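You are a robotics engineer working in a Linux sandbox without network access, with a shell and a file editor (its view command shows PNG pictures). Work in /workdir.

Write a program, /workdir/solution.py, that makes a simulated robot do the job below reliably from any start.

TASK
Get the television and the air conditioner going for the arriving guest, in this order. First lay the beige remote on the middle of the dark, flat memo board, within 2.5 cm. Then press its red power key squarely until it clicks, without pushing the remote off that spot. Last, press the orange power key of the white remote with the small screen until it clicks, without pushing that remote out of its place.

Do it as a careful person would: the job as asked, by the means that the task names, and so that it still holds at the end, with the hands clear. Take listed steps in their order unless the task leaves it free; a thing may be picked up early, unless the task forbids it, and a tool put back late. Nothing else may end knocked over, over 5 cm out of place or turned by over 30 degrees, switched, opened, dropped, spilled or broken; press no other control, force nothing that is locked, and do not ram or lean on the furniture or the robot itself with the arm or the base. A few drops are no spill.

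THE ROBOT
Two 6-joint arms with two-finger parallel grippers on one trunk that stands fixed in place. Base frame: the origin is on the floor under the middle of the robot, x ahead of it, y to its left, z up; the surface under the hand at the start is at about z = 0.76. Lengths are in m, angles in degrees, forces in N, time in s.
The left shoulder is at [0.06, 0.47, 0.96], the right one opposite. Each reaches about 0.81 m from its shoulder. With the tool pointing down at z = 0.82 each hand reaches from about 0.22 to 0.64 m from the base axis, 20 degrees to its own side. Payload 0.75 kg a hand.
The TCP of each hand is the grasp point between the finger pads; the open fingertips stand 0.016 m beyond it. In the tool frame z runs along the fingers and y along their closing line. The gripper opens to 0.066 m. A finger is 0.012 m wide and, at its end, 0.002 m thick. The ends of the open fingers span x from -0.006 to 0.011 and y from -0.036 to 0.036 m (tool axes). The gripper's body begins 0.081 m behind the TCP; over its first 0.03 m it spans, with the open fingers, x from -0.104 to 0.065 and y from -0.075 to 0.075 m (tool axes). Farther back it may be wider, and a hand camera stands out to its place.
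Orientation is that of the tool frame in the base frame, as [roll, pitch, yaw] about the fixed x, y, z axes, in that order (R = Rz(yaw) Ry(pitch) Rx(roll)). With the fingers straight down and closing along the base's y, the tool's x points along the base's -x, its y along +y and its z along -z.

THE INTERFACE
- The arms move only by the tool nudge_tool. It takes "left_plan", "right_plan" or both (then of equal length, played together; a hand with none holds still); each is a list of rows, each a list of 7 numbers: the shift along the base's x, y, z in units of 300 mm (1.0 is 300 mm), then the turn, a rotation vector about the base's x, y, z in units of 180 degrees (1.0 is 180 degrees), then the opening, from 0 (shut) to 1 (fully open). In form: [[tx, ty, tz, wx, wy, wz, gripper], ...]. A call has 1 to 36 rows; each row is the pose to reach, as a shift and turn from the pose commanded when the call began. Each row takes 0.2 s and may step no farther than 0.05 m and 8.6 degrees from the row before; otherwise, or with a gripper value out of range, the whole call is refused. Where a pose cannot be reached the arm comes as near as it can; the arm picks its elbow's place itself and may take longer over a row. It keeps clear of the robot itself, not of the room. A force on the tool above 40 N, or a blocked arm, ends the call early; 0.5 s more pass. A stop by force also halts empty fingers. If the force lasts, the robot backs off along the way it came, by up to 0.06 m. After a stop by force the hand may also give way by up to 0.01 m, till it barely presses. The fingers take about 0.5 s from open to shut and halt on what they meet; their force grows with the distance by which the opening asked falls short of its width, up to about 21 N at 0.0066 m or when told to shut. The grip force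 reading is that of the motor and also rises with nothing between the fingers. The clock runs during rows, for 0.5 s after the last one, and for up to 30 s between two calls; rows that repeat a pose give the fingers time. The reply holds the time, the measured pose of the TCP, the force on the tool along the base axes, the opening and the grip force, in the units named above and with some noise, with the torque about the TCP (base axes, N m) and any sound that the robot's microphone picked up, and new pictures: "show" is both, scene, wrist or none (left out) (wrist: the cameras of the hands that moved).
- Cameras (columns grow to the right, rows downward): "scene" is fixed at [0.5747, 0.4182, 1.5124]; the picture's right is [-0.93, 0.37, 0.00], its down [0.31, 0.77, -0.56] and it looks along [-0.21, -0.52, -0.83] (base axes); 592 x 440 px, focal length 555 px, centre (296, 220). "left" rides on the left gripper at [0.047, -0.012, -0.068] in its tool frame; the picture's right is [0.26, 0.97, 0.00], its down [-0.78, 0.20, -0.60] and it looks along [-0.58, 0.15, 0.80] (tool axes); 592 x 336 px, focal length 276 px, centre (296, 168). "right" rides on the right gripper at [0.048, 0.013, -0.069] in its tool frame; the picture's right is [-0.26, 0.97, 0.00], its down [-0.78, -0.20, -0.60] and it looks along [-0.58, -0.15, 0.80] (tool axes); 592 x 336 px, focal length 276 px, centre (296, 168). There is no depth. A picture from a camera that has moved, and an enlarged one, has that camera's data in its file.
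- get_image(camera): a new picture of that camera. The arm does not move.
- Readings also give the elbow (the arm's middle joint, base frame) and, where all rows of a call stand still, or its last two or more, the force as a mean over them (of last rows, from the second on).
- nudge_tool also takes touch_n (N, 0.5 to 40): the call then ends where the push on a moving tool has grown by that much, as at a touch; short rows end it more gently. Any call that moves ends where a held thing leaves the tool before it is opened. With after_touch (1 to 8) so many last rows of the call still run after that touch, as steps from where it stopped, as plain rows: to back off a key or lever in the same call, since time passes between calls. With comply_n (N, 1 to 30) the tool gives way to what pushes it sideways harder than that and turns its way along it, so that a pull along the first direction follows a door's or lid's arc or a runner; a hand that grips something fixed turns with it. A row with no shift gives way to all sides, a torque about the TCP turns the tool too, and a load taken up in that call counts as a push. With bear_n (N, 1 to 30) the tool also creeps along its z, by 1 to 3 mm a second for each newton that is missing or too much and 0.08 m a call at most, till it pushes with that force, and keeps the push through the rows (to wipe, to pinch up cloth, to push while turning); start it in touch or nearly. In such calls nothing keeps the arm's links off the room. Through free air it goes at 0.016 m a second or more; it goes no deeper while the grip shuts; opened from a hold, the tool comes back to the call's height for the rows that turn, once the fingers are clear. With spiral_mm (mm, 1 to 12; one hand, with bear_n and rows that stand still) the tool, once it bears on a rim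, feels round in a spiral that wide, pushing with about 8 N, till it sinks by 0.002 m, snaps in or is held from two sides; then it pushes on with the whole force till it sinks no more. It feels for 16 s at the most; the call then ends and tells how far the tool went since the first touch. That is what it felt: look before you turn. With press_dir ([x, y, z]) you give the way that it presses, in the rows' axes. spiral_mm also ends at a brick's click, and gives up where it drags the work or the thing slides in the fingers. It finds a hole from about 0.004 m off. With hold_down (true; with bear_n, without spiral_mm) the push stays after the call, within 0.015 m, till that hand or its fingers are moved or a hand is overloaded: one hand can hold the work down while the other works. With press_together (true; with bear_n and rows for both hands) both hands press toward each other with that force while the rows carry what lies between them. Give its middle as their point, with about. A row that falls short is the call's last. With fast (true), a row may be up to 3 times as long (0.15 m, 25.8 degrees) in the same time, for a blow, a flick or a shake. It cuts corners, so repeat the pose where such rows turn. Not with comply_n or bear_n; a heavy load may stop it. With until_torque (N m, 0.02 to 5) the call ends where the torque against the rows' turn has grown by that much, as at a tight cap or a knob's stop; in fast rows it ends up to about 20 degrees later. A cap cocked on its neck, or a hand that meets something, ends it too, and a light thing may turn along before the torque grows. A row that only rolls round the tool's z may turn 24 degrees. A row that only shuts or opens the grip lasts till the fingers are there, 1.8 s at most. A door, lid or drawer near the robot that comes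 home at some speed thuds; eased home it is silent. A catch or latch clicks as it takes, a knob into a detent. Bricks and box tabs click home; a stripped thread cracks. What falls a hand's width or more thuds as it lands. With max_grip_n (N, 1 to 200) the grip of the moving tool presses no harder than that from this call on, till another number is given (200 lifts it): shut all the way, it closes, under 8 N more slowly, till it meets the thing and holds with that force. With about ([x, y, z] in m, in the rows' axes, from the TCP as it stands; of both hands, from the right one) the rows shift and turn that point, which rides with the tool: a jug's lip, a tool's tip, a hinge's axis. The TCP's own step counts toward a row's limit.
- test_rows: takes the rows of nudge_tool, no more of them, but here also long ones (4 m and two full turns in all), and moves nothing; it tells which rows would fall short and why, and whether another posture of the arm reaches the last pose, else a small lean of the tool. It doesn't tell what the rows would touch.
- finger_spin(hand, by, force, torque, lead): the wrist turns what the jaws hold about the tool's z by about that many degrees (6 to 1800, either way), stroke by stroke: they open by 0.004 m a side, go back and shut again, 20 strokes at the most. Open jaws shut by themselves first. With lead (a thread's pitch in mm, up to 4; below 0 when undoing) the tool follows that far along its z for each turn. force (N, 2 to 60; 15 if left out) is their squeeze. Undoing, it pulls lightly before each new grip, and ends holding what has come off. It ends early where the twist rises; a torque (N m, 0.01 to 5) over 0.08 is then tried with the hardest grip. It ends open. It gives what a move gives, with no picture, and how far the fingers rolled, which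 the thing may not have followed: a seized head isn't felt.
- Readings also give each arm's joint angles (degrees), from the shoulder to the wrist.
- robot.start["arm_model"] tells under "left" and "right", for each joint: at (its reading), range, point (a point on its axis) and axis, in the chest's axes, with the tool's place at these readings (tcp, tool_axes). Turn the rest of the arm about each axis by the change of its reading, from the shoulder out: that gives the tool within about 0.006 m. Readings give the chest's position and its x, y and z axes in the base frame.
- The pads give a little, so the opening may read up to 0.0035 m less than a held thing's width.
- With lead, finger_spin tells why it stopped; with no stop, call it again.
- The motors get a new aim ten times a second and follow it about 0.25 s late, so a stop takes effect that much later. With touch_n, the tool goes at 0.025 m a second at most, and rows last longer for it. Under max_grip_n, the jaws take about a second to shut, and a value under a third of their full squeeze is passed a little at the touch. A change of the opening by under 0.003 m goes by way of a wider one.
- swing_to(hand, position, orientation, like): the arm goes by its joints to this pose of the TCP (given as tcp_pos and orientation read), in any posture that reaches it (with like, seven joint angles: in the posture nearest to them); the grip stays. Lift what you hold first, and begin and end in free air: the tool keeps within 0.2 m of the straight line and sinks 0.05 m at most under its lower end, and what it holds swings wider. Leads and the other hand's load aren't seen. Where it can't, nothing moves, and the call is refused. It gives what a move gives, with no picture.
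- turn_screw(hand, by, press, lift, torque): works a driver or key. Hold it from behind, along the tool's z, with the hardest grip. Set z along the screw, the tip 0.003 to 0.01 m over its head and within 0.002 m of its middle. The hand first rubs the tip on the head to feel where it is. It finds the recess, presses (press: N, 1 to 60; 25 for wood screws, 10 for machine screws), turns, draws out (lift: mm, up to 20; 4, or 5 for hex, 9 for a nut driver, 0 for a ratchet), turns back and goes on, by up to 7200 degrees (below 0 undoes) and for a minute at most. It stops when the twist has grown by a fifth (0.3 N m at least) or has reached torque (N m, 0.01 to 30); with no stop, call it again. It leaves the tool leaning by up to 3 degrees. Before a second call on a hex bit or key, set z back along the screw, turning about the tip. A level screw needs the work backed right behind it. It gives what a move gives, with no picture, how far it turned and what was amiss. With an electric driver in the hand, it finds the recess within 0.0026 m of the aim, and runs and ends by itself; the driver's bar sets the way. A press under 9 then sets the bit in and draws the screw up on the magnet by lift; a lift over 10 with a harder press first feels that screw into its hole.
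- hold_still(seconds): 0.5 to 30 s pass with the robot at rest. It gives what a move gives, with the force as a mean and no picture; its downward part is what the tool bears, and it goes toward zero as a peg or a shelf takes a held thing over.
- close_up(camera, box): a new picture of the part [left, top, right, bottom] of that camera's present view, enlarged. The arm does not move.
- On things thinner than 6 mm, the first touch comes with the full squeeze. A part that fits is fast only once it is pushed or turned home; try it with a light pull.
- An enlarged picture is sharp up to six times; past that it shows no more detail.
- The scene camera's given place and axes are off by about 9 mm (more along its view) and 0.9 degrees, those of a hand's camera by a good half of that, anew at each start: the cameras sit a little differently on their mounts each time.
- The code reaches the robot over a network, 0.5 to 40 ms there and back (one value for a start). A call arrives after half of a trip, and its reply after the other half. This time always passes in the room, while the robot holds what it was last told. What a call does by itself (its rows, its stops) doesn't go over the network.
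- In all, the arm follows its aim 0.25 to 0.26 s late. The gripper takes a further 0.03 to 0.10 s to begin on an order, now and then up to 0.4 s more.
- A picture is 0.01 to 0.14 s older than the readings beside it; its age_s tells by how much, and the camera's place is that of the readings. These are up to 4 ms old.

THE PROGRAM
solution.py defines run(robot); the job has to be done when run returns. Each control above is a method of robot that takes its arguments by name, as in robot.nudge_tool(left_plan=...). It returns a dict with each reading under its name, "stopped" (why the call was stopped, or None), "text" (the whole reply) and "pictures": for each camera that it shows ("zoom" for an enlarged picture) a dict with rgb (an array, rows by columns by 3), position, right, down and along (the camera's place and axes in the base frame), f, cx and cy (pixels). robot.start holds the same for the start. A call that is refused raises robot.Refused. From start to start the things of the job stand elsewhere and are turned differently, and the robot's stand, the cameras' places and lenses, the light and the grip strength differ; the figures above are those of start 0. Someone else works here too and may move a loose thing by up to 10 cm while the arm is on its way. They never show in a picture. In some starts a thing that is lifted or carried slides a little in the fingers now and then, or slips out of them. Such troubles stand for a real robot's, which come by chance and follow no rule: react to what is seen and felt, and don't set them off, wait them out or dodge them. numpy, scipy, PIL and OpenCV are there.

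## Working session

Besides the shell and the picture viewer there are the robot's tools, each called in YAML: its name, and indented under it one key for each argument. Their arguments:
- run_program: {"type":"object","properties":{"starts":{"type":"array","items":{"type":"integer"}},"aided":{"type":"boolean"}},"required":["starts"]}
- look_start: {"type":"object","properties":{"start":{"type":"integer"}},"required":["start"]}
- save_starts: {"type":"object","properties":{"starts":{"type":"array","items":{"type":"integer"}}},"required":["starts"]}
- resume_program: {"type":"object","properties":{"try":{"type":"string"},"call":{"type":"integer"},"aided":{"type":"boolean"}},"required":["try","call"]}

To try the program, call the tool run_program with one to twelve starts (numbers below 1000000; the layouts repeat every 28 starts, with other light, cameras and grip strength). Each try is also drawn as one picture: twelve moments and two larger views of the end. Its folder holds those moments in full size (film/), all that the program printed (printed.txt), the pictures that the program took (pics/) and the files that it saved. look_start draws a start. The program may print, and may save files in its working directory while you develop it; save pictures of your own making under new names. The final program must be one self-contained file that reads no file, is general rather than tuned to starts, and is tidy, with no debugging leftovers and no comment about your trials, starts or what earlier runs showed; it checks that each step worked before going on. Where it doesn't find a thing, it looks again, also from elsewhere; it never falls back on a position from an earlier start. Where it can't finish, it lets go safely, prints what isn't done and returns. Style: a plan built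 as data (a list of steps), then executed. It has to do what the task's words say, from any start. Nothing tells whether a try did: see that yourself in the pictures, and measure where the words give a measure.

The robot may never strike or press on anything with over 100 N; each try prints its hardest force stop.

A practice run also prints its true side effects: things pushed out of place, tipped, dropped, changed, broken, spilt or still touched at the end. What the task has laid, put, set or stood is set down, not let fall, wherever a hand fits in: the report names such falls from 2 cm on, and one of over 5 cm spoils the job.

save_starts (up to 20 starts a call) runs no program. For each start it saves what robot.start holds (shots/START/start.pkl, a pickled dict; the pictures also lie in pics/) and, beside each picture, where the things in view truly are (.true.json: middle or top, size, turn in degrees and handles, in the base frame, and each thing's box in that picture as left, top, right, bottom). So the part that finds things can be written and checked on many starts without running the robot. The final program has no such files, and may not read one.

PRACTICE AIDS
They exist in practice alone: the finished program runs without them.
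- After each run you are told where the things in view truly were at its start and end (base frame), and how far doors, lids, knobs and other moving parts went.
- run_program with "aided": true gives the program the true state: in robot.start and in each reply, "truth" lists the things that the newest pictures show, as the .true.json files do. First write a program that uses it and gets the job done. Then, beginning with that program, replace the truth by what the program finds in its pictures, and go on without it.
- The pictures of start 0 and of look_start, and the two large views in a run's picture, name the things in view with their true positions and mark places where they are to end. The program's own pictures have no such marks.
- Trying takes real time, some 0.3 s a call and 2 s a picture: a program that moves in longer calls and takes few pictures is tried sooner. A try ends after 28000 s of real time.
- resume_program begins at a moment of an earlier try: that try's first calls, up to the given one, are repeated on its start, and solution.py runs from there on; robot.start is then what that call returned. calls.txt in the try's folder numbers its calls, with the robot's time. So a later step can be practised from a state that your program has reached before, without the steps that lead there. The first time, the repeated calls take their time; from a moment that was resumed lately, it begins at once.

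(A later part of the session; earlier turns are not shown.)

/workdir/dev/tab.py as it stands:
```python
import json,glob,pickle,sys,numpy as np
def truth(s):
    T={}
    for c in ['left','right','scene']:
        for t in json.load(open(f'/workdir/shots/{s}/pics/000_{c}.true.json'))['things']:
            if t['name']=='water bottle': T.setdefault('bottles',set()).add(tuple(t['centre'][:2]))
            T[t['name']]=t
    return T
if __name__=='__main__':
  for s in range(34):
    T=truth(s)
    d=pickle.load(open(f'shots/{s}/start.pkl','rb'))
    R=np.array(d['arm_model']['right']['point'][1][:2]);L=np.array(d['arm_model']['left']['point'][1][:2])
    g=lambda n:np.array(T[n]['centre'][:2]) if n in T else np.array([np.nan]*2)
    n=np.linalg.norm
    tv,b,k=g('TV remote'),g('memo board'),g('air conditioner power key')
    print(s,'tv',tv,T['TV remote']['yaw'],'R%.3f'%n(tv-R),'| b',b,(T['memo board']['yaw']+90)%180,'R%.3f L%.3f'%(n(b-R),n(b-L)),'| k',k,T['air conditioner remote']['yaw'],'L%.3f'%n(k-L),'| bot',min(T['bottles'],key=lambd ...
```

```bash
cd /workdir && cat src/c_vision.py src/d_search.py
```

```text
# ---------------------------------------------------------------- pictures and outline fitting

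class View:
    """A picture with its camera's pose (x right, y down, z ahead)."""

    def __init__(self, picture, pose=None):
        self.rgb = cv2.GaussianBlur(picture["rgb"].astype(np.float32), (0, 0), 0.7)
        self.pose = camera_pose(picture) if pose is None else pose
        self.f = picture["f"]
        self.centre = np.array([picture["cx"], picture["cy"]]) - 0.5
        self.clear = np.zeros(self.rgb.shape[:2], np.uint8)
        self.clear[2:-2, 2:-2] = 1
        self.hidden = []

    def pixels(self, points):
        local = (points - self.pose[:3, 3]) @ self.pose[:3, :3]
        return self.centre + self.f * local[..., :2] / np.maximum(local[..., 2:], 0.005)

    def on_level(self, pixels, z):
        """Where the rays through these pixels meet the height z."""
        flat = (np.asarray(pixels, float) - self.centre) / self.f
        rays = flat @ self.pose[:3, :2].T + self.pose[:3, 2]
        return self.pose[:3, 3] + rays * (z - self.pose[2, 3]) / rays[..., 2:]

    def sample(self, pixels, image=None):
        pixels = np.clip(pixels, -9, 9999).astype(np.float32)
        return cv2.remap(self.rgb if image is None else image, pixels, None, cv2.INTER_LINEAR)

    def colours(self, points):
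        return self.sample(self.pixels(points)[None])[0]

    def shows(self, points):
        return self.sample(self.pixels(points)[None], self.clear)[0] > 0

    def hide(self, points, margin=3):
        """Leave out what lies behind the convex solid with these corners."""
        self.hidden.append(points)
        hull = cv2.convexHull(np.clip(self.pixels(points), -9999, 9999).astype(np.int32))
        cv2.fillConvexPoly(self.clear, hull, 0)
        cv2.polylines(self.clear, [hull], True, 0, 2 * margin)


def camera_pose(picture):
    pose = make_pose(picture["position"])
    axes = np.array([picture["right"], picture["down"], picture["along"]]).T
    pose[:3, :3] = Rotation.from_matrix(axes).as_matrix()
    return pose


def outline(view, pose, part):
    """Evenly spread points of a part's outline that are in view: own coordinates, pixels, normals."""
    pixels = view.pixels(transform(pose, part.points))
    start = cv2.convexHull(pixels.astype(np.float32), returnPoints=False)[:, 0]
    end = np.roll(start, -1)
    sides = pixels[end] - pixels[start]
    lengths = np.linalg.norm(sides, axis=1) + 1e-9
    reached = np.cumsum(lengths)
    marks = np.arange(0, reached[-1], np.clip(np.sqrt(reached[-1]) / 4, 2, 10))
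    side = np.searchsorted(reached, marks)
    share = 1 - (reached[side] - marks)[:, None] / lengths[side, None]
    depth = (transform(pose, part.points) - view.pose[:3, 3]) @ view.pose[:3, 2]
    near, far = np.maximum(depth[start[side], None], 0.005), np.maximum(depth[end[side], None], 0.005)
    weight = share * near / (share * near + (1 - share) * far)
    points = (1 - weight) * part.points[start[side]] + weight * part.points[end[side]]
    spots = pixels[start[side]] + share * sides[side]
    normals = sides[side, ::-1] * [1, -1] / lengths[side, None]
    seen = (view.sample(spots[None], view.clear)[0] > 0) & (points[:, 2] > part.cut_z)
    return points[seen], spots[seen], normals[seen]


def edge_offsets(view, spots, normals, steps, reach):
    """How far along each normal the fitting colour step lies, in pixels; nan where there is none."""
    along = np.arange(-reach - 1.5, reach + 1.6, 0.5)
    rays = spots[:, None] + along[:, None] * normals[:, None]
    aside = normals[:, None, ::-1] * [1, -1]
    colours = sum(view.sample(rays + k * aside) for k in (-1, 0, 1)) / 3
    strength = ((colours[:, :-4] - colours[:, 4:]) @ np.array(steps).T).max(-1)
    strength *= view.sample(rays[:, 2:-2], view.clear)
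    before, here, after = strength[:, :-2], strength[:, 1:-1], strength[:, 2:]
    along = along[3:-3]
    merit = np.where((here > before) & (here >= after) & (here > 6),
                     np.sqrt(np.abs(here)) * np.exp(-0.7 * (along / reach) ** 2), 0)
    best = np.arange(len(spots)), merit.argmax(1)
    bend = np.minimum(before[best] - 2 * here[best] + after[best], -1e-6)
    offsets = along[best[1]] + 0.25 * (before[best] - after[best]) / bend
    return np.where(merit[best] > 0, offsets, np.nan)


def match_edges(views, pose, parts, reach):
    """Per view: outline points, their normals, the edges found for them and their parts' numbers."""
    matches = []
    for view in views:
        found = [(np.zeros((0, 3)), np.zeros((0, 2)), np.zeros((0, 2)), np.zeros(0, int))]
        for number, part in enumerate(parts):
            points, spots, normals = outline(view, pose, part)
            if len(points):
                offsets = edge_offsets(view, spots, normals, part.steps, reach(view))
                found.append((points, normals, spots + offsets[:, None] * normals, np.full(len(points), number)))
        matches.append([np.concatenate(column) for column in zip(*found)])
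    return matches


def edge_errors(views, pose, matches):
    return np.concatenate([((view.pixels(transform(pose, points)) - edges) * normals).sum(1)
                           for view, (points, normals, edges, _) in zip(views, matches)])


@dataclass
class Fit:
    pose: np.ndarray
    seen: np.ndarray
    matched: np.ndarray

    def share(self, parts=slice(None)):
        """The share of the visible outline that lies on an edge of the picture."""
        return self.matched[parts].sum() / max(self.seen[parts].sum(), 1)


def fit_outlines(views, parts, guess, spread, doubt):
    """The pose near guess at which the parts' outlines lie on the pictures' edges.

    spread: how freely each of the six coordinates may leave guess; doubt: how far off it may be.
    """
    pose, spread = guess, np.asarray(spread)
    distance = np.linalg.norm(point_of(guess, parts[0].points.mean(0)) - views[0].pose[:3, 3])
    for shrink in (1, 1, 0.7, 0.5, 0.35, 0.25, 0.15, 0.1, 0, 0):
        def reach(view):
            return np.ceil(np.clip(shrink * doubt * view.f / distance, 2, 40))
        matches = match_edges(views, pose, parts, reach)
        slack = np.concatenate([np.full(len(match[0]), 0.3 * reach(view)) for view, match in zip(views, matches)])
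        for _ in range(3):
            errors = edge_errors(views, pose, matches)
            slopes = np.array([edge_errors(views, adjusted(pose, step), matches) - errors
                               for step in np.eye(6) * 1e-5]).T / 1e-5
            good = np.isfinite(errors)
            weights = 0.3 / (slack[good] ** 2 + errors[good] ** 2)
            normal = slopes[good].T * weights @ slopes[good] + np.diag(spread ** -2.0)
            pull = slopes[good].T @ (weights * errors[good]) + difference(pose, guess) / spread ** 2
            pose = adjusted(pose, -np.linalg.solve(normal, pull))
    numbers = np.concatenate([match[3] for match in matches])
    limits = np.concatenate([np.full(len(match[0]), max(1.0, 0.0004 * view.f / distance))
                             for view, match in zip(views, matches)])
    close = np.abs(np.nan_to_num(edge_errors(views, pose, matches), nan=99)) < limits
    return Fit(pose, np.bincount(numbers, minlength=len(parts)), np.bincount(numbers[close], minlength=len(parts)))


# ---------------------------------------------------------------- searching a picture for things

def redness(rgb):
    return (rgb[..., 0] - rgb[..., 1]) / (rgb[..., 0] + rgb[..., 1] + 8)


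def paleness(rgb):
    return np.log(rgb[..., 1] + 10) - 3 * np.clip(redness(rgb), 0.08, 0.4)


def slateness(rgb):
    return -3 * np.clip(redness(rgb), 0.02, 0.3) - np.clip((rgb[..., 1] - 120) / 80, 0, 0.5)


def hue(rgb):
    """0 for red, 1 for yellow; glare and shade leave it as it is."""
    return (rgb[..., 1] - rgb[..., 2]) / np.maximum(rgb[..., 0] - rgb[..., 2], 1)


def tanness(rgb):
    strong = np.clip(((rgb[..., 0] - rgb[..., 2]) / (rgb[..., 0] + rgb[..., 2] + 8) - 0.15) / 0.08, 0, 1)
    return strong * np.clip(2 - np.abs(hue(rgb) - 0.52) / 0.09, 0, 1)


def is_mahogany(rgb):
    return (rgb[..., 0] - rgb[..., 2] > 0.12 * rgb[..., 0] + 5) & (hue(rgb) < 0.4)


def likely_places(view, colour, size, z, middle, radius, count, yaws=np.arange(0, 180, 6) * DEG):
    """Level poses at which a box of this size stands out in colour from all that is around it."""
    length, width, height = size
    cell = max(width / 40, 0.002)
    rim = 0.007 + height / 4
    axis = np.arange(-radius - length / 2 - rim, radius + length / 2 + rim, cell)
    cells = np.stack(np.meshgrid(axis, axis, [0.0]), -1)[:, :, 0]
    feature = colour(view.rgb)
    found = []
    for yaw in yaws:
        points = transform(flat_pose(*middle[:2], z, yaw), cells)
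        foot, top = (view.pixels(points + share * height * UP) for share in (0.2, 0.9))
        known = np.float32(view.sample(foot, view.clear) * view.sample(top, view.clear))
        value = np.minimum(view.sample(foot, feature), view.sample(top, feature)) * known

        def mean(long, wide, least):
            window = (int(long / cell) | 1, int(wide / cell) | 1)
            share = cv2.blur(known, window)
            return np.where(share > least, cv2.blur(value, window) / np.maximum(share, 1e-3), np.nan)

        ends, flanks = mean(0.008, 0.8 * width, 0.2), mean(0.9 * length, 0.008, 0.2)
        around = [np.roll(strip, sign * round((span / 2 + rim) / cell), across)
                  for strip, span, across in ((ends, length, 1), (flanks, width, 0)) for sign in (1, -1)]
        known_sides = np.isfinite(around).sum(0)
        usual = np.nansum(around, 0) / np.maximum(known_sides, 1)
        score = mean(0.95 * length, 0.9 * width, 0.25) - (np.fmax.reduce(around) + usual) / 2
        near = np.linalg.norm(points[..., :2] - middle[:2], axis=-1) < radius
        score = np.where(near & (known_sides >= 2) & np.isfinite(score), score, 0).astype(np.float32)
        peaks = (score == cv2.dilate(score, np.ones((9, 9)))) & (score > 0.1)
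        found += [(s, *p[:2], yaw) for s, p in zip(score[peaks], points[peaks])]
    places = []
    for _, x, y, yaw in sorted(found, reverse=True):
        pose = flat_pose(x, y, z, yaw)
        if len(places) < count and all(gap_between(pose, other) > 0.8 * width for other in places):
            places.append(pose)
    return places



def best_fit(view, thing, guesses, doubt=0.008):
    """The pose near one of the guesses at which the thing is surely seen, or None."""
    fits = [fit_outlines([view], thing.parts, guess, [0.02, 0.02, 0.02, 0.06, 0.06, 0.1], doubt) for guess in guesses]
    fits = [fit for fit in fits if fit.seen.sum() >= 20 and fit.share() > 0.6 and fit.pose[2, 2] > 0.9
            and key_looks_right(view, thing, fit.pose)]
    return max(fits, key=lambda fit: fit.matched.sum()).pose if fits else None


def key_looks_right(view, thing, pose):
    """False if the power key's place is in view and shows no red or orange."""
    if thing.key is None:
        return True
    spots = transform(pose, np.add(thing.key, [(0, 0, 0), (0.002, 0, 0), (-0.002, 0, 0), (0, 0.002, 0), (0, -0.002, 0)]))
    return not view.shows(spots).all() or np.median(hue(view.colours(spots))) < 0.6


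def enlarge(robot, camera, view, points):
    """A close-up of the part of the view that holds these points."""
    pixels, size = view.pixels(points), np.array(view.clear.shape[::-1])
    half = size * np.clip((np.ptp(pixels, axis=0) / size).max() * 0.65, 0.09, 0.5)
    middle = np.clip((pixels.min(0) + pixels.max(0)) / 2, half, size - half)
    box = np.r_[middle - half, middle + half].round().astype(int).tolist()
    closer = View(robot.close_up(camera=camera, box=box)["pictures"]["zoom"], view.pose)
    for solid in view.hidden:
        closer.hide(solid, 6)
    return closer


def find_thing(robot, camera, view, thing):
    """Search the whole desk for a thing and confirm it in a close-up; None if it isn't in view."""
    body = thing.parts[:1]
    colour = slateness if thing is BOARD else paleness
    fits = [max((fit_outlines([view], thing.parts, place @ turn_about("z", flip), [0.02] * 5 + [0.1], 0.01)
                 for flip in (0, np.pi)), key=Fit.share)
            for place in likely_places(view, colour, thing.size, DESK_Z, WORKSPACE, 0.36, 6)]
    for fit in sorted(fits, key=lambda fit: -fit.matched.sum() / (fit.seen.sum() + 10))[:3]:
        closer = enlarge(robot, camera, view, transform(fit.pose, body[0].points))
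        pose = best_fit(closer, thing, [fit.pose, fit.pose @ turn_about("z", np.pi)], 0.005)
        if pose is not None:
            return pose
    return None


def put_on_level(view, thing, pose, z):
    """The level pose at height z that the camera sees in the same direction."""
    top = view.on_level(view.pixels(point_of(pose, thing.size[2] * UP)), z + thing.size[2])
    return flat_pose(top[0], top[1], z, yaw_of(pose))


def find_tray(view):
    painted = copy(view)
    painted.rgb = cv2.GaussianBlur(np.dstack([100 * tanness(view.rgb)] * 3), (0, 0), 0.7)
    places = [place for yaws in np.arange(0, 180, 7.5).reshape(4, -1)
              for place in likely_places(view, tanness, TRAY.size, DESK_Z, WORKSPACE, 0.7, 1, yaws * DEG)]
    fits = [fit_outlines([painted], TRAY.parts, place, [0.05, 0.05, 0.002, 0.005, 0.005, 0.2], 0.035)
            for place in places]
    fit = max(fits, key=lambda fit: fit.matched.sum(), default=None)
    return levelled(fit.pose, DESK_Z) if fit and fit.share() > 0.5 else None


def find_wall(view):
    """The pose of the face of the desk's back wall (x points out of it), from its rear top edge."""
    x, yaw = grid(np.arange(0.15, 0.5, 0.002), np.arange(-8, 8.1, 0.5) * DEG)
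    along = np.arange(-0.6, 0.6, 0.01)
    wood = cv2.GaussianBlur(np.float32(is_mahogany(view.rgb)), (0, 0), 1.0)
    score = 0
    for side in (1, -1):
        edge = np.c_[np.full_like(along, side * 0.004 - WALL_THICKNESS), along, np.full_like(along, WALL_HEIGHT)]
        pixels = view.pixels(transform(flat_pose(x, 0, DESK_Z, yaw), edge))
        score = score + side * np.where(view.sample(pixels, view.clear), view.sample(pixels, wood), np.nan)
    score = np.nansum(score, 1)
    best = score.argmax()
    return flat_pose(x[best], 0, DESK_Z, yaw[best]) if score[best] > 12 else None


def find_bottles(view):
    """Bottles show as a round white lid over a column that hides the desk."""
    column = np.array(grid((-0.015, 0.015), (-0.015, 0.015), np.arange(0.01, 0.13, 0.01))).T
    places = []
    for lid in likely_places(view, paleness, (0.028, 0.028, 0.015), DESK_Z + 0.163, WORKSPACE, 0.45, 14, [0.0]):
        fit = fit_outlines([view], BOTTLE.parts[:1], levelled(lid, DESK_Z), [0.01, 0.01] + [0.001] * 4, 0.006)
        is_white = view.colours(transform(fit.pose, [BOTTLE.size[2] * UP])).min() > 150
        if is_white and fit.share() > 0.6 and np.mean(redness(view.colours(transform(fit.pose, column))) < 0.2) > 0.8:
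            places.append(levelled(fit.pose, DESK_Z))
    return places


def find_wall_fittings(view, wall):
    """The stretches (from, to) along the wall in which something pale covers it."""
    along, up = np.meshgrid(np.arange(-0.6, 0.6, 0.004), np.arange(0.06, 0.11, 0.005))
    pixels = view.pixels(transform(wall, np.dstack([0 * up, along, up])))
    colours = view.sample(pixels)
    covered = (~is_mahogany(colours) & (colours[..., 1] > 60) & (view.sample(pixels, view.clear) > 0)).mean(0) > 0.5
    ends = along[0, np.flatnonzero(np.diff(np.r_[0, covered[:-1], 0]))].reshape(-1, 2)
    return [(start, end) for start, end in ends if end - start > 0.02]


def find_clutter(view, wall):
    """A map of the desk before the wall: how far each cell is from anything but bare wood."""
    out, along = np.meshgrid(np.arange(0, 0.6, MAP_CELL), np.arange(-0.5, 0.5, MAP_CELL), indexing="ij")
    pixels = view.pixels(transform(wall, np.dstack([out, along, np.full_like(out, 0.008)])))
    covered = ~is_mahogany(view.sample(pixels)) & (view.sample(pixels, view.clear) > 0)
    covered &= view.sample(pixels)[..., 1] > 25
    covered = cv2.morphologyEx(np.uint8(covered), cv2.MORPH_OPEN, np.ones((5, 5)))
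    return MAP_CELL * (cv2.distanceTransform(1 - covered, cv2.DIST_L2, 5) - 1)
```

```bash
cd /workdir && cat src/e_arm.py src/f_plan.py
```

```text
# ---------------------------------------------------------------- the arms

class Arm:
    """One arm with its camera. Its poses are those of the tool, in the room as the cameras see it.

    Joints: swing of the waist, tilt of the upper arm, bend of the elbow, roll of the forearm,
    pitch of the wrist, spin of the hand.
    """
    LOW = np.array([-170, -80, 24, -95, 10, -174]) * DEG
    HIGH = np.array([170, 90, 170, 95, 126, 174]) * DEG
    PLAY = np.array([0.15, 1.35, 0.4, 0.17, 0.27, 0.17]) * DEG  # friction holds a joint this far off its aim

    def __init__(self, robot, side):
        self.robot, self.side = robot, side
        model = robot.start["arm_model"][side]
        corners = np.array([model["point"][1], model["point"][3], model["point"][5], model["tcp"]])
        self.shoulder = corners[0] + robot.start["chest position"]
        self.links = np.linalg.norm(np.diff(corners, axis=0), axis=1)
        self.shift = np.zeros(3)  # from the readings' frame to the room's
        self.bias = np.eye(4)  # from the tool as read to the true one
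        self.take_in(robot.start)
        self.opening = OPEN
        self.aim, self.sag, self.way = self.joints, np.zeros(6), np.zeros(6)
        picture = robot.start["pictures"][side]
        self.given_mount = np.linalg.inv(self.reading) @ camera_pose(picture)
        self.mount = self.given_mount

    def calibrate(self, pictures):
        """Find where the camera sits from where its pictures show the open fingertips."""
        views = [View(picture, self.given_mount) for picture in pictures]
        guesses = np.linspace(-0.012, 0.012, 5)
        fit = max((fit_outlines(views, fingertips(self.width), make_pose((x, y, 0)), [0.008] * 3 + [0.01] * 3, 0.005)
                   for x in guesses for y in guesses), key=lambda fit: fit.matched.sum())
        if fit.share() < 0.7:
            raise Setback(f"the {self.side} camera doesn't show its fingers clearly")
        self.mount = np.linalg.inv(fit.pose) @ self.given_mount

    def photograph(self):
        picture = self.robot.get_image(camera=self.side)["pictures"][self.side]
        self.reading = camera_pose(picture) @ np.linalg.inv(self.given_mount)
        self.joints = self.joints_for(self.pose)
        return picture

    def view(self):
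        view = View(self.photograph(), self.pose @ self.mount)
        for side in (1, -1):
            view.hide(transform(self.pose, finger(self.width, side, WHOLE_FINGER)), 4)
        return view

    def settle_frame(self, seen, known):
        """Correct the readings so that a level thing, seen at one pose, stands level at the known place."""
        tool = adjusted(self.pose, np.r_[0, 0, 0, np.cross(seen[:3, 2], UP)])
        level = tool @ np.linalg.inv(self.pose) @ seen
        self.bias[:3, :3] = self.reading[:3, :3].T @ tool[:3, :3]
        self.shift = self.shift + known - level[:3, 3]
        return flat_pose(*known, yaw_of(level))

    def take_in(self, reply):
        turn = Rotation.from_euler("xyz", reply[self.side + "_orientation"], degrees=True).as_rotvec()
        self.reading = make_pose(reply[self.side + "_tcp_pos"], turn)
        self.width = reply[self.side + "_gripper_width"]
        self.joints = self.joints_for(self.pose)

    @property
    def pose(self):
        return shifted(self.reading, self.shift) @ self.bias

    def joints_for(self, poses):
        upper, fore, hand = self.links
        poses = poses @ np.linalg.inv(self.bias)
        x, y, z = np.moveaxis(point_of(poses, (0, 0, -hand)) - self.shift - self.shoulder, -1, 0)
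        bend = np.arccos(np.clip((x * x + y * y + z * z - upper ** 2 - fore ** 2) / (2 * upper * fore), -1, 1))
        tilt = np.arctan2(np.hypot(x, y), z) - np.arctan2(fore * np.sin(bend), upper + fore * np.cos(bend))
        swing = np.arctan2(y, x)
        wrist = turn_about("y", -tilt - bend) @ turn_about("z", -swing) @ poses
        return np.stack([swing, tilt, bend, np.arctan2(wrist[..., 1, 2], wrist[..., 0, 2]),
                         np.arccos(np.clip(wrist[..., 2, 2], -1, 1)),
                         np.arctan2(wrist[..., 2, 1], -wrist[..., 2, 0])], -1)

    def pose_at(self, joints):
        pose = make_pose(self.shoulder + self.shift)
        for axis, angle, link in zip("zyyzyz", np.moveaxis(joints, -1, 0), (0, *self.links[:2], 0, 0, self.links[2])):
            pose = pose @ turn_about(axis, angle) @ make_pose(link * UP)
        return pose @ self.bias

    def leeway(self, joints):
        """How far the joints are from the nearest end of their usable ranges."""
        return np.minimum(joints - self.LOW, self.HIGH - joints).min(-1)

    def send(self, aims, pace):
        """Lead the motors' aim through these joint angles, pace metres to a row at most."""
        rows = [self.aim]
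        for aim in aims:
            step = difference(self.pose_at(aim), self.pose_at(rows[-1]))
            count = max(np.linalg.norm(step[:3]) / pace, np.linalg.norm(step[3:]) / min(6 * pace, 7 * DEG),
                        np.abs(aim - rows[-1]).max() / (7 * DEG))
            rows += list(np.linspace(rows[-1], aim, int(count) + 2)[1:])
        rows = rows[1:] + [rows[-1]] * 2
        for first in range(0, len(rows), 24):
            batch = rows[first:first + 24]
            start = self.pose_at(self.aim)
            plan = [[*(difference(pose, start) / np.repeat([0.3, np.pi], 3)).tolist(), self.opening / OPEN]
                    for pose in self.pose_at(np.array(batch))]
            reply = self.robot.nudge_tool(**{self.side + "_plan": plan}, show="none")
            self.take_in(reply)
            self.aim = batch[-1]
            if reply["stopped"]:
                self.aim, self.way = self.joints + self.sag, np.zeros(6)
                raise Setback(f"the {self.side} arm was stopped: {reply['stopped']}")
        return reply

    def follow(self, path, pace=0.02, free=True):
        """Move through these joint angles, leading each joint by its play; in free air, learn its sag."""
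        aims, last = [], self.joints
        for joints in path:
            way = np.where(np.abs(joints - last) > 0.03 * DEG, np.sign(joints - last), self.way)
            if np.any(way[1:3] != self.way[1:3]):
                aims.append(last + self.sag + way * self.PLAY)
            aims.append(joints + self.sag + way * self.PLAY)
            self.way, last = way, joints
        reply = self.send(aims, pace)
        if free:
            self.sag = self.aim - self.joints - self.way * self.PLAY
        return reply

    def glide(self, goal, pace=0.02, free=True):
        """Move the tool to goal along a straight line."""
        return self.follow(self.joints_for(line(self.pose, goal)), pace, free)

    def set_jaws(self, opening):
        self.opening = opening
        return self.send([self.aim] * 4, 0.02)


# ---------------------------------------------------------------- the room and the hand's bulk

@dataclass
class Block:
    """An upright obstacle with rounded corners; bottom and top are heights above the desk."""
    name: str
    pose: np.ndarray
    length: float
    width: float
    top: float
    bottom: float = -1.0
    radius: float = 0.0

    def distance(self, points):
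        local = (points[..., :2] - self.pose[:2, 3]) @ self.pose[:2, :2]
        beyond = np.abs(local) - (self.length / 2 - self.radius, self.width / 2 - self.radius)
        x, y, z = beyond[..., 0], beyond[..., 1], points[..., 2] - DESK_Z
        return corner_distance(corner_distance(x, y) - self.radius, np.maximum(z - self.top, self.bottom - z))


def corner_distance(a, b):
    return np.hypot(np.maximum(a, 0), np.maximum(b, 0)) + np.minimum(np.maximum(a, b), 0)


@dataclass
class Room:
    """What the last survey showed. Blocks are somewhat larger than the things that they stand for."""
    places: dict = field(default_factory=dict)
    blocks: list = field(default_factory=list)

    def add_thing(self, thing, pose):
        self.places[thing] = pose
        length, width, height = thing.size
        self.blocks.append(Block(thing.name, pose, length + 0.004, width + 0.004, pose[2, 3] - DESK_Z + height))

    def add_tray(self, pose):
        self.blocks += [Block("tray", pose, 0.423, width, top)
                        for width, top in ((0.29, 0.05), (0.235, 0.056), (0.185, 0.062))]

    def add_wall(self, pose, fittings):
        self.blocks.append(Block("wall", pose @ make_pose((-0.04, 0, 0)), 0.1, 2.0, WALL_HEIGHT + 0.008))
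        for start, end in fittings:
            middle = pose @ make_pose((0, (start + end) / 2, 0))
            self.blocks += [Block("wall", middle, 0.04, end - start + 0.01, WALL_HEIGHT + 0.008, 0.03),
                            Block("wall", middle, 0.09, max(end - start - 0.025, 0.03), 0.112, 0.042)]

    def add_bottle(self, pose):
        self.blocks += [Block("bottle", pose, 2 * radius, 2 * radius, top, radius=radius)
                        for radius, top in ((0.038, 0.15), (0.026, 0.188))]

    def clearance(self, poses, points, ignore=()):
        """For each pose, how far the points that ride with it stay from all obstacles, up to AMPLE."""
        points = transform(poses, points)
        x, y, z = np.moveaxis(points, -1, 0).astype(np.float32, order="C")
        distance = np.full(x.shape, AMPLE)
        for block in self.blocks:
            if block.name not in ignore:
                reach = np.abs(block.pose[:2, :2]) @ (block.length / 2, block.width / 2) + AMPLE
                near = ((z < DESK_Z + block.top + AMPLE) & (np.abs(x - block.pose[0, 3]) < reach[0])
                        & (np.abs(y - block.pose[1, 3]) < reach[1]))
                distance[near] = np.minimum(distance[near], block.distance(points[near]))
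        return distance.min(-1)


def hand_bulk(opening):
    """Points on the outside of the gripper, in the tool's frame."""
    rise = np.arange(0, 0.087, 0.007)
    rear = np.interp(rise, (0, 0.04, 0.06), (-0.003, -0.018, -0.026))
    front = np.interp(rise, (0, 0.025, 0.06), (0.008, 0.013, 0.029))
    outer = opening / 2 + np.minimum(0.002 + 0.43 * rise, 0.026)
    points = [(x, y, h) for xs in (rear, front) for x, y, h in zip(xs, outer, rise)]
    points += [(x, y, 0.087) for x in (-0.023, 0.023) for y in (0.05, 0.076)]  # rail
    points += [(x, 0.076, 0.12) for x in (-0.023, 0.023)]
    points += [(x, 0.02, h) for x, h in ((0.045, 0.082), (0.065, 0.082), (0.065, 0.11))]  # camera
    points += [(x, 0.029, h) for x, h in ((-0.065, 0.1), (-0.104, 0.1), (-0.104, 0.135))]  # housing
    points += [(x, 0.045, h) for x in (-0.04, 0.04) for h in (0.15, 0.19, 0.24)]  # wrist
    return np.array([(x, side * y, 0.016 - h) for x, y, h in points for side in (1, -1)])


def footprint(thing):
    length, width, _ = thing.size
    return np.array([(x, y, 0) for x in np.linspace(-length / 2, length / 2, 9) for y in (-width / 2, width / 2)])


# ---------------------------------------------------------------- choosing grasps, places and ways

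def above(poses, height):
    """Poses on the way to these: straight up at first, then back along the fingers."""
    back = -poses[..., :3, 2] / np.maximum(-poses[..., 2:3, 2], 0.7) * [1, 1, 0]
    return shifted(poses, height * UP + max(height - 0.03, 0) * back)


def tightness(clearance):
    return np.where(clearance > 0, 900 * np.maximum(0.012 - clearance, 0), np.inf)


def cost_of_reaching(arm, room, poses, opening, ignore):
    """Infinite where the arm can't come down to a pose; higher where it passes close to something."""
    cost = np.full(poses.shape[:-2], np.inf)
    usable = arm.leeway(arm.joints_for(poses)) > 11 * DEG
    poses, clearance = poses[usable], 1.0
    if len(poses):
        for height in (0, 0.03, STANDOFF):
            raised = above(poses, height)
            near = room.clearance(raised, hand_bulk(opening), ignore)
            clearance = np.minimum(clearance, np.where(arm.leeway(arm.joints_for(raised)) > 5 * DEG, near, -1))
        cost[usable] = tightness(clearance)
    return cost


def pressing_corner(pose):
    """The lowest spot of the shut fingertips, in the tool's frame."""
    return np.array([0.0065 if pose[2, 0] < 0 else -0.0014, np.clip(-0.008 * pose[2, 1], -0.0015, 0.0015), 0.016])


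def choose_presses(arms, room, thing, places, rolls=(0,)):
    """For each place of the thing: the cost, arm and tool pose of the most upright press on its key."""
    lean, roll, yaw = grid([-25, -17, -10, *range(10, 45, 4)], rolls, range(0, 360, 15))
    turns = turn_about("z", yaw * DEG) @ turn_about("x", roll * DEG) @ turn_about("y", np.pi - lean * DEG)
    corners = np.array([point_of(turn, pressing_corner(turn)) for turn in turns])
    poses = shifted(turns, point_of(places, thing.key)[:, None] - corners)
    slant = np.hypot(lean, roll)
    awkward = 0.3 * slant + 2 * np.maximum(slant - 18, 0) + 6 * (lean < 0) + 0.3 * np.abs(roll)
    costs = np.array([cost_of_reaching(arm, room, poses, 0, (thing.name, BOARD.name)) + awkward
                      + 1.5 * np.abs(arm.joints_for(poses)[..., 5]) for arm in arms])
    choices = []
    for number in range(len(places)):
        side, turn = np.unravel_index(costs[:, number].argmin(), costs[:, number].shape)
        choices.append((costs[side, number, turn], arms[side], poses[number, turn]))
    return choices


def grasp_options():
    """Tool poses in the beige remote's frame that straddle it, and how awkward each one is."""
    along, lean, roll, flip = grid(np.linspace(-0.04, 0.04, 9), range(-20, 36, 5), (-12, -6, 0, 6, 12), (0, 180))
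    turns = turn_about("z", flip * DEG) @ turn_about("x", roll * DEG) @ turn_about("y", np.pi - lean * DEG)
    tips = transform(turns, [(x, y, 0.016) for x in (-0.0024, 0.0075) for y in (-STRADDLE / 2, STRADDLE / 2)])
    floor = 0.004 - 0.00017 * np.abs(roll)
    shift = np.c_[along - tips[..., 0].mean(1), -tips[..., 1].mean(1), floor - tips[..., 2].min(1)]
    return shifted(turns, shift), 4000 * along ** 2 + 0.005 * lean ** 2 + 0.7 * np.abs(roll) + 3 * (lean < 0)


def resting_places(room):
    """Free spots on the desk where the beige remote can be put down to take it anew."""
    x, y, yaw = grid(np.arange(0.36, 0.62, 0.02), np.arange(-0.3, 0.3, 0.02), range(0, 360, 20))
    places = flat_pose(x, y, DESK_Z, yaw * DEG)
    clearance = room.clearance(places, footprint(TV), [TV.name])
    return places[clearance > 0.008], 0.5 * tightness(clearance[clearance > 0.008] - 0.006)


def final_places(arms, room):
    """Poses of the beige remote on the middle of the board, and how hard its key is to press in each."""
    board = room.places[BOARD]
    turned = flat_pose(0, 0, BOARD.size[2], np.arange(0, 360, 10) * DEG)
    overhang = np.abs(point_of(turned, TV.key)[:, 1]) - BOARD.size[1] / 2
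    places = board @ turned
    cost = np.array([cost for cost, _, _ in choose_presses(arms, room, TV, places)])
    cost += tightness(room.clearance(places, footprint(TV), (TV.name, BOARD.name)))
    return places, cost + 60 * (overhang + 0.045) + 1200 * np.maximum(overhang + 0.005, 0)


def carrying_way(arm, room, grasp, start, goal):
    """The cost and joint angles of the best low way for the held beige remote."""
    share = np.linspace(0, 1, 25)
    bow = np.sin(np.pi * share)[:, None]
    short_turn = wrapped(yaw_of(goal) - yaw_of(start))
    ways, costs = [], []
    for turn, (begin, end), lift, aside in product(
            (short_turn, short_turn - 2 * np.pi * np.sign(short_turn)), ((0, 1), (0, 0.6), (0.4, 1)),
            (0, 0.022, 0.05), product((-0.04, 0, 0.04), repeat=2)):
        position = np.linspace(start[:3, 3], goal[:3, 3], len(share)) + bow * [*aside, 0]
        yaw = yaw_of(start) + turn * np.clip((share - begin) / (end - begin), 0, 1)
        ways.append(flat_pose(position[:, 0], position[:, 1], DESK_Z + CARRY_HEIGHT + lift, yaw))
        costs.append(50 * np.hypot(*aside) + 9000 * lift ** 2 + 200 * lift + (end - begin < 1) + 2 * abs(turn))
    ways, costs = np.array(ways), np.array(costs)
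    joints = arm.joints_for(ways @ grasp)
    usable = (arm.leeway(joints).min(1) > 6 * DEG) & (np.abs(np.diff(joints, axis=1)).max((1, 2)) < 1)
    if not usable.any():
        return np.inf, None
    ways, ignore = ways[usable], (TV.name, BOARD.name)
    clearance = np.minimum(room.clearance(ways @ grasp, hand_bulk(TV.size[1]), ignore),
                           room.clearance(ways, footprint(TV), ignore) - 0.005 * bow[:, 0])
    costs = costs[usable] + 2 * tightness(clearance).mean(1)
    return costs.min(), ways[costs.argmin()]


@dataclass
class Carry:
    cost: float
    arm: Arm
    grasp: np.ndarray
    goal: np.ndarray
    is_last: bool
    way: np.ndarray = None


def choose_carry(arms, room):
    """The next move of the beige remote: onto the board, or first to a spot from which that goes better."""
    start = room.places[TV]
    grasps, awkward = grasp_options()
    finals, final_cost = final_places(arms, room)

    def grasp_costs(arm, places, numbers):
        ignore = (TV.name, BOARD.name) if places[0, 2, 3] > DESK_Z else [TV.name]
        return cost_of_reaching(arm, room, places[:, None] @ grasps[numbers], STRADDLE, ignore)

    rests, rest_cost = resting_places(room)
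    onward = np.full(len(rests), np.inf)
    carries, picks = [], {}
    for arm in arms:
        picks[arm] = awkward + grasp_costs(arm, start[None], slice(None))[0]
        laying = final_cost[:, None] + grasp_costs(arm, finals, slice(None))
        carries += [Carry(cost, arm, grasps[number], finals[place], True)
                    for cost, place, number in cheapest(laying + picks[arm], 25)]
        numbers = np.argsort(laying.min(0) + awkward)[:40]
        if len(rests):
            onward = np.minimum(onward, (grasp_costs(arm, rests, numbers) + (laying.min(0) + awkward)[numbers]).min(1))
    useful = np.isfinite(onward)
    for arm in arms if useful.any() else ():
        numbers = np.argsort(picks[arm])[:60]
        costs = grasp_costs(arm, rests[useful], numbers) + picks[arm][numbers]
        costs += (REGRASP_COST + onward + rest_cost + 20 * gap_between(rests, start))[useful, None]
        carries += [Carry(cost, arm, grasps[numbers[number]], rests[useful][place], False)
                    for cost, place, number in cheapest(costs, 25)]
    best = Carry(np.inf, None, None, None, False)
    for carry in sorted(carries, key=lambda carry: carry.cost):
        if carry.cost < best.cost - 3:
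            cost, carry.way = carrying_way(carry.arm, room, carry.grasp, start, carry.goal)
            carry.cost += cost
            best = min(best, carry, key=lambda carry: carry.cost)
    return best if best.arm else None


def cheapest(costs, count):
    """The rows with the lowest finite costs, each as (cost, row, its best column)."""
    lowest = costs.min(1)
    return [(lowest[row], row, costs[row].argmin()) for row in np.argsort(lowest)[:count] if np.isfinite(lowest[row])]
```

```bash
cd /workdir && cat solution.py dev/all.py dev/rec.py dev/s2.py dev/p1.py
```

```text
import sys; sys.path.insert(0,'/workdir/dev')
from all import *
from rec import Rec
MM=np.array([1e3]*3+[57.3]*3)
SP=[.02,.02,.015,.06,.06,.1]
def run(robot):
    robot=Rec(robot)
    try: main(robot)
    finally: robot.save()
def reach(a,goal,n=2,pace=.02):
    for i in range(n):
        r=a.glide(goal,pace); e=difference(a.pose,goal)*MM
        print('  err',e,'sag',a.sag/DEG,'F',r[a.side+'_wrist_force'])
        if np.abs(e[:3]).max()<1.5: break
def sight(a,thing,pose,coarse=False,colour=paleness):
    v=a.view(); G=[pose]
    if coarse: G=[flat_pose(*p[:3,3],yaw_of(pose)) for p in likely_places(v,colour,thing.size,pose[2,3],pose[:3,3],0.04,2,[yaw_of(pose)])]+G
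    f=max((fit_outlines([v],thing.parts,g,SP,0.008) for g in G),key=lambda f:f.matched.sum())
    print('sight',thing.name,'%.2f'%f.share(),f.seen.sum(),difference(f.pose,pose)*MM)
    return a.settle_frame(f.pose,pose[:3,3])
def tool(lean): return turn_about('y',np.pi-lean*DEG)
def press(a,thing,P,lean):
    key=point_of(P,thing.key); az=np.arctan2(*(key-a.shoulder)[1::-1])
    R=turn_about('z',az)@tool(lean); tip=np.array([.006,0,.016])
    def at(h): return shifted(R,point_of(P,thing.key)+[0,0,h]-R[:3,:3]@tip)
    reach(a,at(.09),1); P=sight(a,thing,P,True); a.set_jaws(0)
    for h in (.03,.012,.005):
        reach(a,at(h),1); P=sight(a,thing,P); print('tip',(point_of(a.pose,tip)-point_of(P,thing.key))*1e3)
    q=a.joints.copy(); g=a.pose
    for i in range(1,14):
        q1=a.joints_for(shifted(g,[0,0,-.003*i]))
        a.way=np.sign(q1-q)*[0,1,1,0,1,0]+a.way*[1,0,0,1,0,1]
        r=a.send([q1+a.sag+a.way*a.PLAY],.02)
        k=[t for n,t in a.robot.truth.items() if 'power key' in n]
        print(i,(point_of(a.pose,tip)-point_of(P,thing.key))*1e3,r[a.side+'_wrist_force'],{x:y for x,y in r.items() if 'sound' in x or 'heard' in x})
        if 'click' in r['text']: print(r['text'],r.keys()); break
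    sight(a,thing,P)
    r=a.glide(at(.04),free=False); print([l for l in r['text'].split('\n') if 'click' in l]); sight(a,thing,P)
    reach(a,at(.15),1); a.set_jaws(OPEN)
def main(robot):
    T=dict(robot.truth); tv,ac,board=tv_remote(),ac_remote(),memo_board()
    R,L=Arm(robot,'right'),Arm(robot,'left')
    for a in (R,L): a.calibrate([robot.start['pictures'][a.side]])
    def tp(n,d): return flat_pose(*T[n]['centre'][:2],.76,(T[n]['yaw']+d)*DEG)
    P,B,A=tp('TV remote',-90),tp('memo board',90),tp('air conditioner remote',90)
    L.glide(make_pose([.25,.45,1.1])@tool(0),.04)
    G=make_pose([-.025,0,.02])@tool(20)
    reach(R,shifted(P@G,[-.02,-.02,.10]),1); P=sight(R,tv,P,True)
    for h in (.04,.03):
        reach(R,shifted(P@G,[0,0,h])); P=sight(R,tv,P); print('rel',difference(R.pose,P@G)*MM)
    reach(R,P@G,pace=.008); P=sight(R,tv,P); print('rel',difference(R.pose,P@G)*MM)
    r=R.set_jaws(0); print(R.width,r['right_gripper_force'])
    up=shifted(R.pose,[0,0,.025]); H=np.linalg.inv(R.pose)@P
    def inhand(H):
        v=R.view(); f=fit_outlines([v],tv.parts,R.pose@H,SP,.005); H2=np.linalg.inv(R.pose)@f.pose
        print('in hand %.2f'%f.share(),difference(H2,H)*MM,R.width); return H2,v
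    H,v=inhand(H)
    reach(R,up,pace=.008); H,v=inhand(H)
    F=flat_pose(*B[:2,3],.768,20*DEG)
    reach(R,shifted(F,[0,0,.018])@np.linalg.inv(H),pace=.012)
    for h in (.008,0):
        H,v=inhand(H); v.hide(transform(R.pose@H,tv.parts[0].points),5)
        f=fit_outlines([v],board.parts,B,SP,.012); print('board %.2f'%f.share(),f.seen,difference(f.pose,B)*MM)
        B=R.settle_frame(f.pose,B[:3,3]); print('rel',difference(R.pose@H,F)*MM)
        reach(R,shifted(F,[0,0,h])@np.linalg.inv(H),1,pace=.008)
    g=R.pose
    for i in range(1,4):
        r=R.send([R.joints_for(shifted(g,[0,0,-.003*i]))+R.sag+R.way*R.PLAY],.02); print(i,difference(R.pose,g)*MM,r['right_wrist_force'])
    H,v=inhand(H)
    R.way=np.zeros(6); R.send([R.joints+R.sag],.02); print('relaxed',difference(R.pose,g)*MM)
    R.set_jaws(OPEN); print('open',difference(R.pose,g)*MM)
    reach(R,shifted(g,[0,0,.05]),1); F=sight(R,tv,F)
    reach(R,make_pose([.25,-.45,1.1])@tool(0),1,.04)
    reach(L,make_pose([.4,.2,1.05])@tool(0),1,.04)
    press(L,tv,F,30)
    press(L,ac,A,12)
import sys,pickle,glob,numpy as np
exec(compile(''.join(open(f).read() for f in sorted(glob.glob('/workdir/src/*.py'))),'solution.py','exec'))
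from mont import mont,load
from tab import truth
np.set_printoptions(precision=2,suppress=True,linewidth=200)
class Fake:
    def __init__(s,start): s.start=start
def draw(view,pose,parts,z=1,im=None,col=(0,255,0)):
    if im is None: im=cv2.resize(np.clip(view.rgb[...,::-1],0,255).astype(np.uint8),None,fx=z,fy=z)
    for p in parts:
        for s in outline(view,pose,p)[1]: cv2.circle(im,tuple(np.round((s+.5)*z-.5).astype(int)),1,col,-1)
    return im
import pickle
class Rec:
    """Logs every call (development only)."""
    def __init__(s,robot): s._r=robot; s.start=robot.start; s.Refused=robot.Refused; s.LOG=[('start',{},dict(robot.start))]; s.truth={t['name']:t for t in robot.start.get('truth',[])}
    def __getattr__(s,n):
        def f(**k):
            r=getattr(s._r,n)(**k); s.LOG.append((n,k,dict(r))); s.truth.update({t['name']:t for t in r.get('truth',[])}); return r
        return f
    def save(s): pickle.dump(s.LOG,open('log.pkl','wb'))
from all import *
import time
ims=[]
class NoZoom:
    def __init__(s,p): s.p=p
    def close_up(s,camera,box):
        l,t,r,b=box; k=592/(r-l); M=np.array([[k,0,(0.5-l)*k-.5],[0,k,(0.5-t)*k-.5]])
        return {'pictures':{'zoom':{**s.p,'rgb':cv2.warpAffine(s.p['rgb'],M,(592,440),flags=cv2.INTER_CUBIC),'f':s.p['f']*k,'cx':(s.p['cx']-l)*k,'cy':(s.p['cy']-t)*k}}}
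for s in range(34):
    T=truth(s); pic=load(s)['pictures']['scene']; v=View(pic); t0=time.time()
    t=T['memo board']; p0=flat_pose(*t['centre'][:2],0.76,(t['yaw']+90)*DEG)
    P=find_thing(NoZoom(pic),'scene',v,BOARD); dz=P[2,3]-.76
    v.pose[2,3]-=dz; off=P[:3,3]-p0[:3,3]; off[2]=0
    nl=T['night light']['centre']; pt=flat_pose(nl[0]+.145,nl[1]-.475,0.76,np.pi/2)
    F=find_tray(v); W=find_wall(v); Bs=find_bottles(v)
    edge=point_of(F,[.21*np.sign(F[1,0]),0,0])[1]-off[1]-(nl[1]-.265) if F is not None else 9
    if F is not None: v.hide(transform(F,TRAY.parts[0].points))
    o=''
    for th,n,d in ((TV,'TV remote',-90),(AC,'air conditioner remote',90)):
        p=find_thing(NoZoom(pic),'scene',v,th)
        if p is None: o+=' None'; continue
        p=put_on_level(v,th,p,.76); o+=' (%.0f %.0f %.0f)'%(*((p[:2,3]-off[:2]-T[n]['centre'][:2])*1e3),wrapped(yaw_of(p)-(T[n]['yaw']+d)*DEG)/DEG)
        v.hide(transform(p,th.parts[0].points))
    v.hide(transform(shifted(P,[0,0,-dz]),BOARD.parts[0].points))
    for b in Bs: v.hide(transform(b,np.vstack([p.points for p in BOTTLE.parts])))
    print(s,o,'edge %.1f'%(edge*1e3),'wall %.0f'%((point_of(W,[0,nl[1],0])[0]-off[0]-nl[0]+.025)*1e3),[tuple(int((x-nl[1]-off[1])*1e3) for x in r) for r in find_wall_fittings(v,W) if abs(r[0]-nl[1])<.25],
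      [tuple(((b[:2,3]-off[:2]-nl[:2])*1e3).round().astype(int).tolist()) for b in sorted(Bs,key=lambda b:b[1,3])],'%.1fs'%(time.time()-t0))
    if s<12: ims.append(cv2.cvtColor(np.clip(find_clutter(v,W)*5000,0,255).astype(np.uint8),cv2.COLOR_GRAY2BGR))
cv2.imwrite('m1.png',mont(ims,4))
from all import *
import time
def true_room(s,tvpose=None):
    T=truth(s); R=Room()
    def tp(n,d): return flat_pose(*T[n]['centre'][:2],.76,(T[n]['yaw']+d)*DEG)
    R.add_thing(TV,tp('TV remote',-90) if tvpose is None else tvpose); R.add_thing(BOARD,tp('memo board',90)); R.add_thing(AC,tp('air conditioner remote',90))
    nl=T['night light']['centre']
    R.add_tray(flat_pose(nl[0]+.145,nl[1]-.475,0.76,np.pi/2)); R.add_wall(flat_pose(nl[0]-.025,0,.76,0),[(nl[1]-.046,nl[1]+.046)])
    for k in range(4): R.add_bottle(flat_pose(nl[0]+.035,nl[1]+.16+.07*k,.76,0))
    return R
def lean(p): return np.degrees(np.arccos(-p[2,2]))*(1 if p[2,0]<=1e-6 else -1)
def desc(c):
    g=c.grasp; return '%s cost %.0f along %.0f lean %.0f roll %.0f flip %d -> (%.2f,%.2f) yaw %.0f lift %.0f %s'%(c.arm.side[0],c.cost,point_of(g,(0,0,.016))[0]*1e3,lean(g),np.degrees(np.arcsin(g[2,1])),g[1,1]<0,*c.goal[:2,3],yaw_of(c.goal)/DEG,(c.way[0,2,3]-.76)*1e3,'LAST' if c.is_last else '')
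if __name__=='__main__':
  for s in map(int,sys.argv[1:]):
    d=load(s); arms=[Arm(Fake(d),h) for h in ('right','left')]; R=true_room(s); t=time.time(); out=''
    for k in range(3):
        c=choose_carry(arms,R)
        if c is None: out+=' NONE'; break
        out+=' | '+desc(c); R=true_room(s,c.goal)
        if c.is_last: break
    for th in (TV,AC):
        c,a,p=choose_presses(arms,R,th,R.places[th][None],(-20,-10,0,10,20))[0]; out+=' || %s %.0f lean %.0f roll %.0f'%(a.side[0],c,lean(p),np.degrees(np.arcsin(p[2,1])))
    print(s,out,'%.0fs'%(time.time()-t),flush=True)
```

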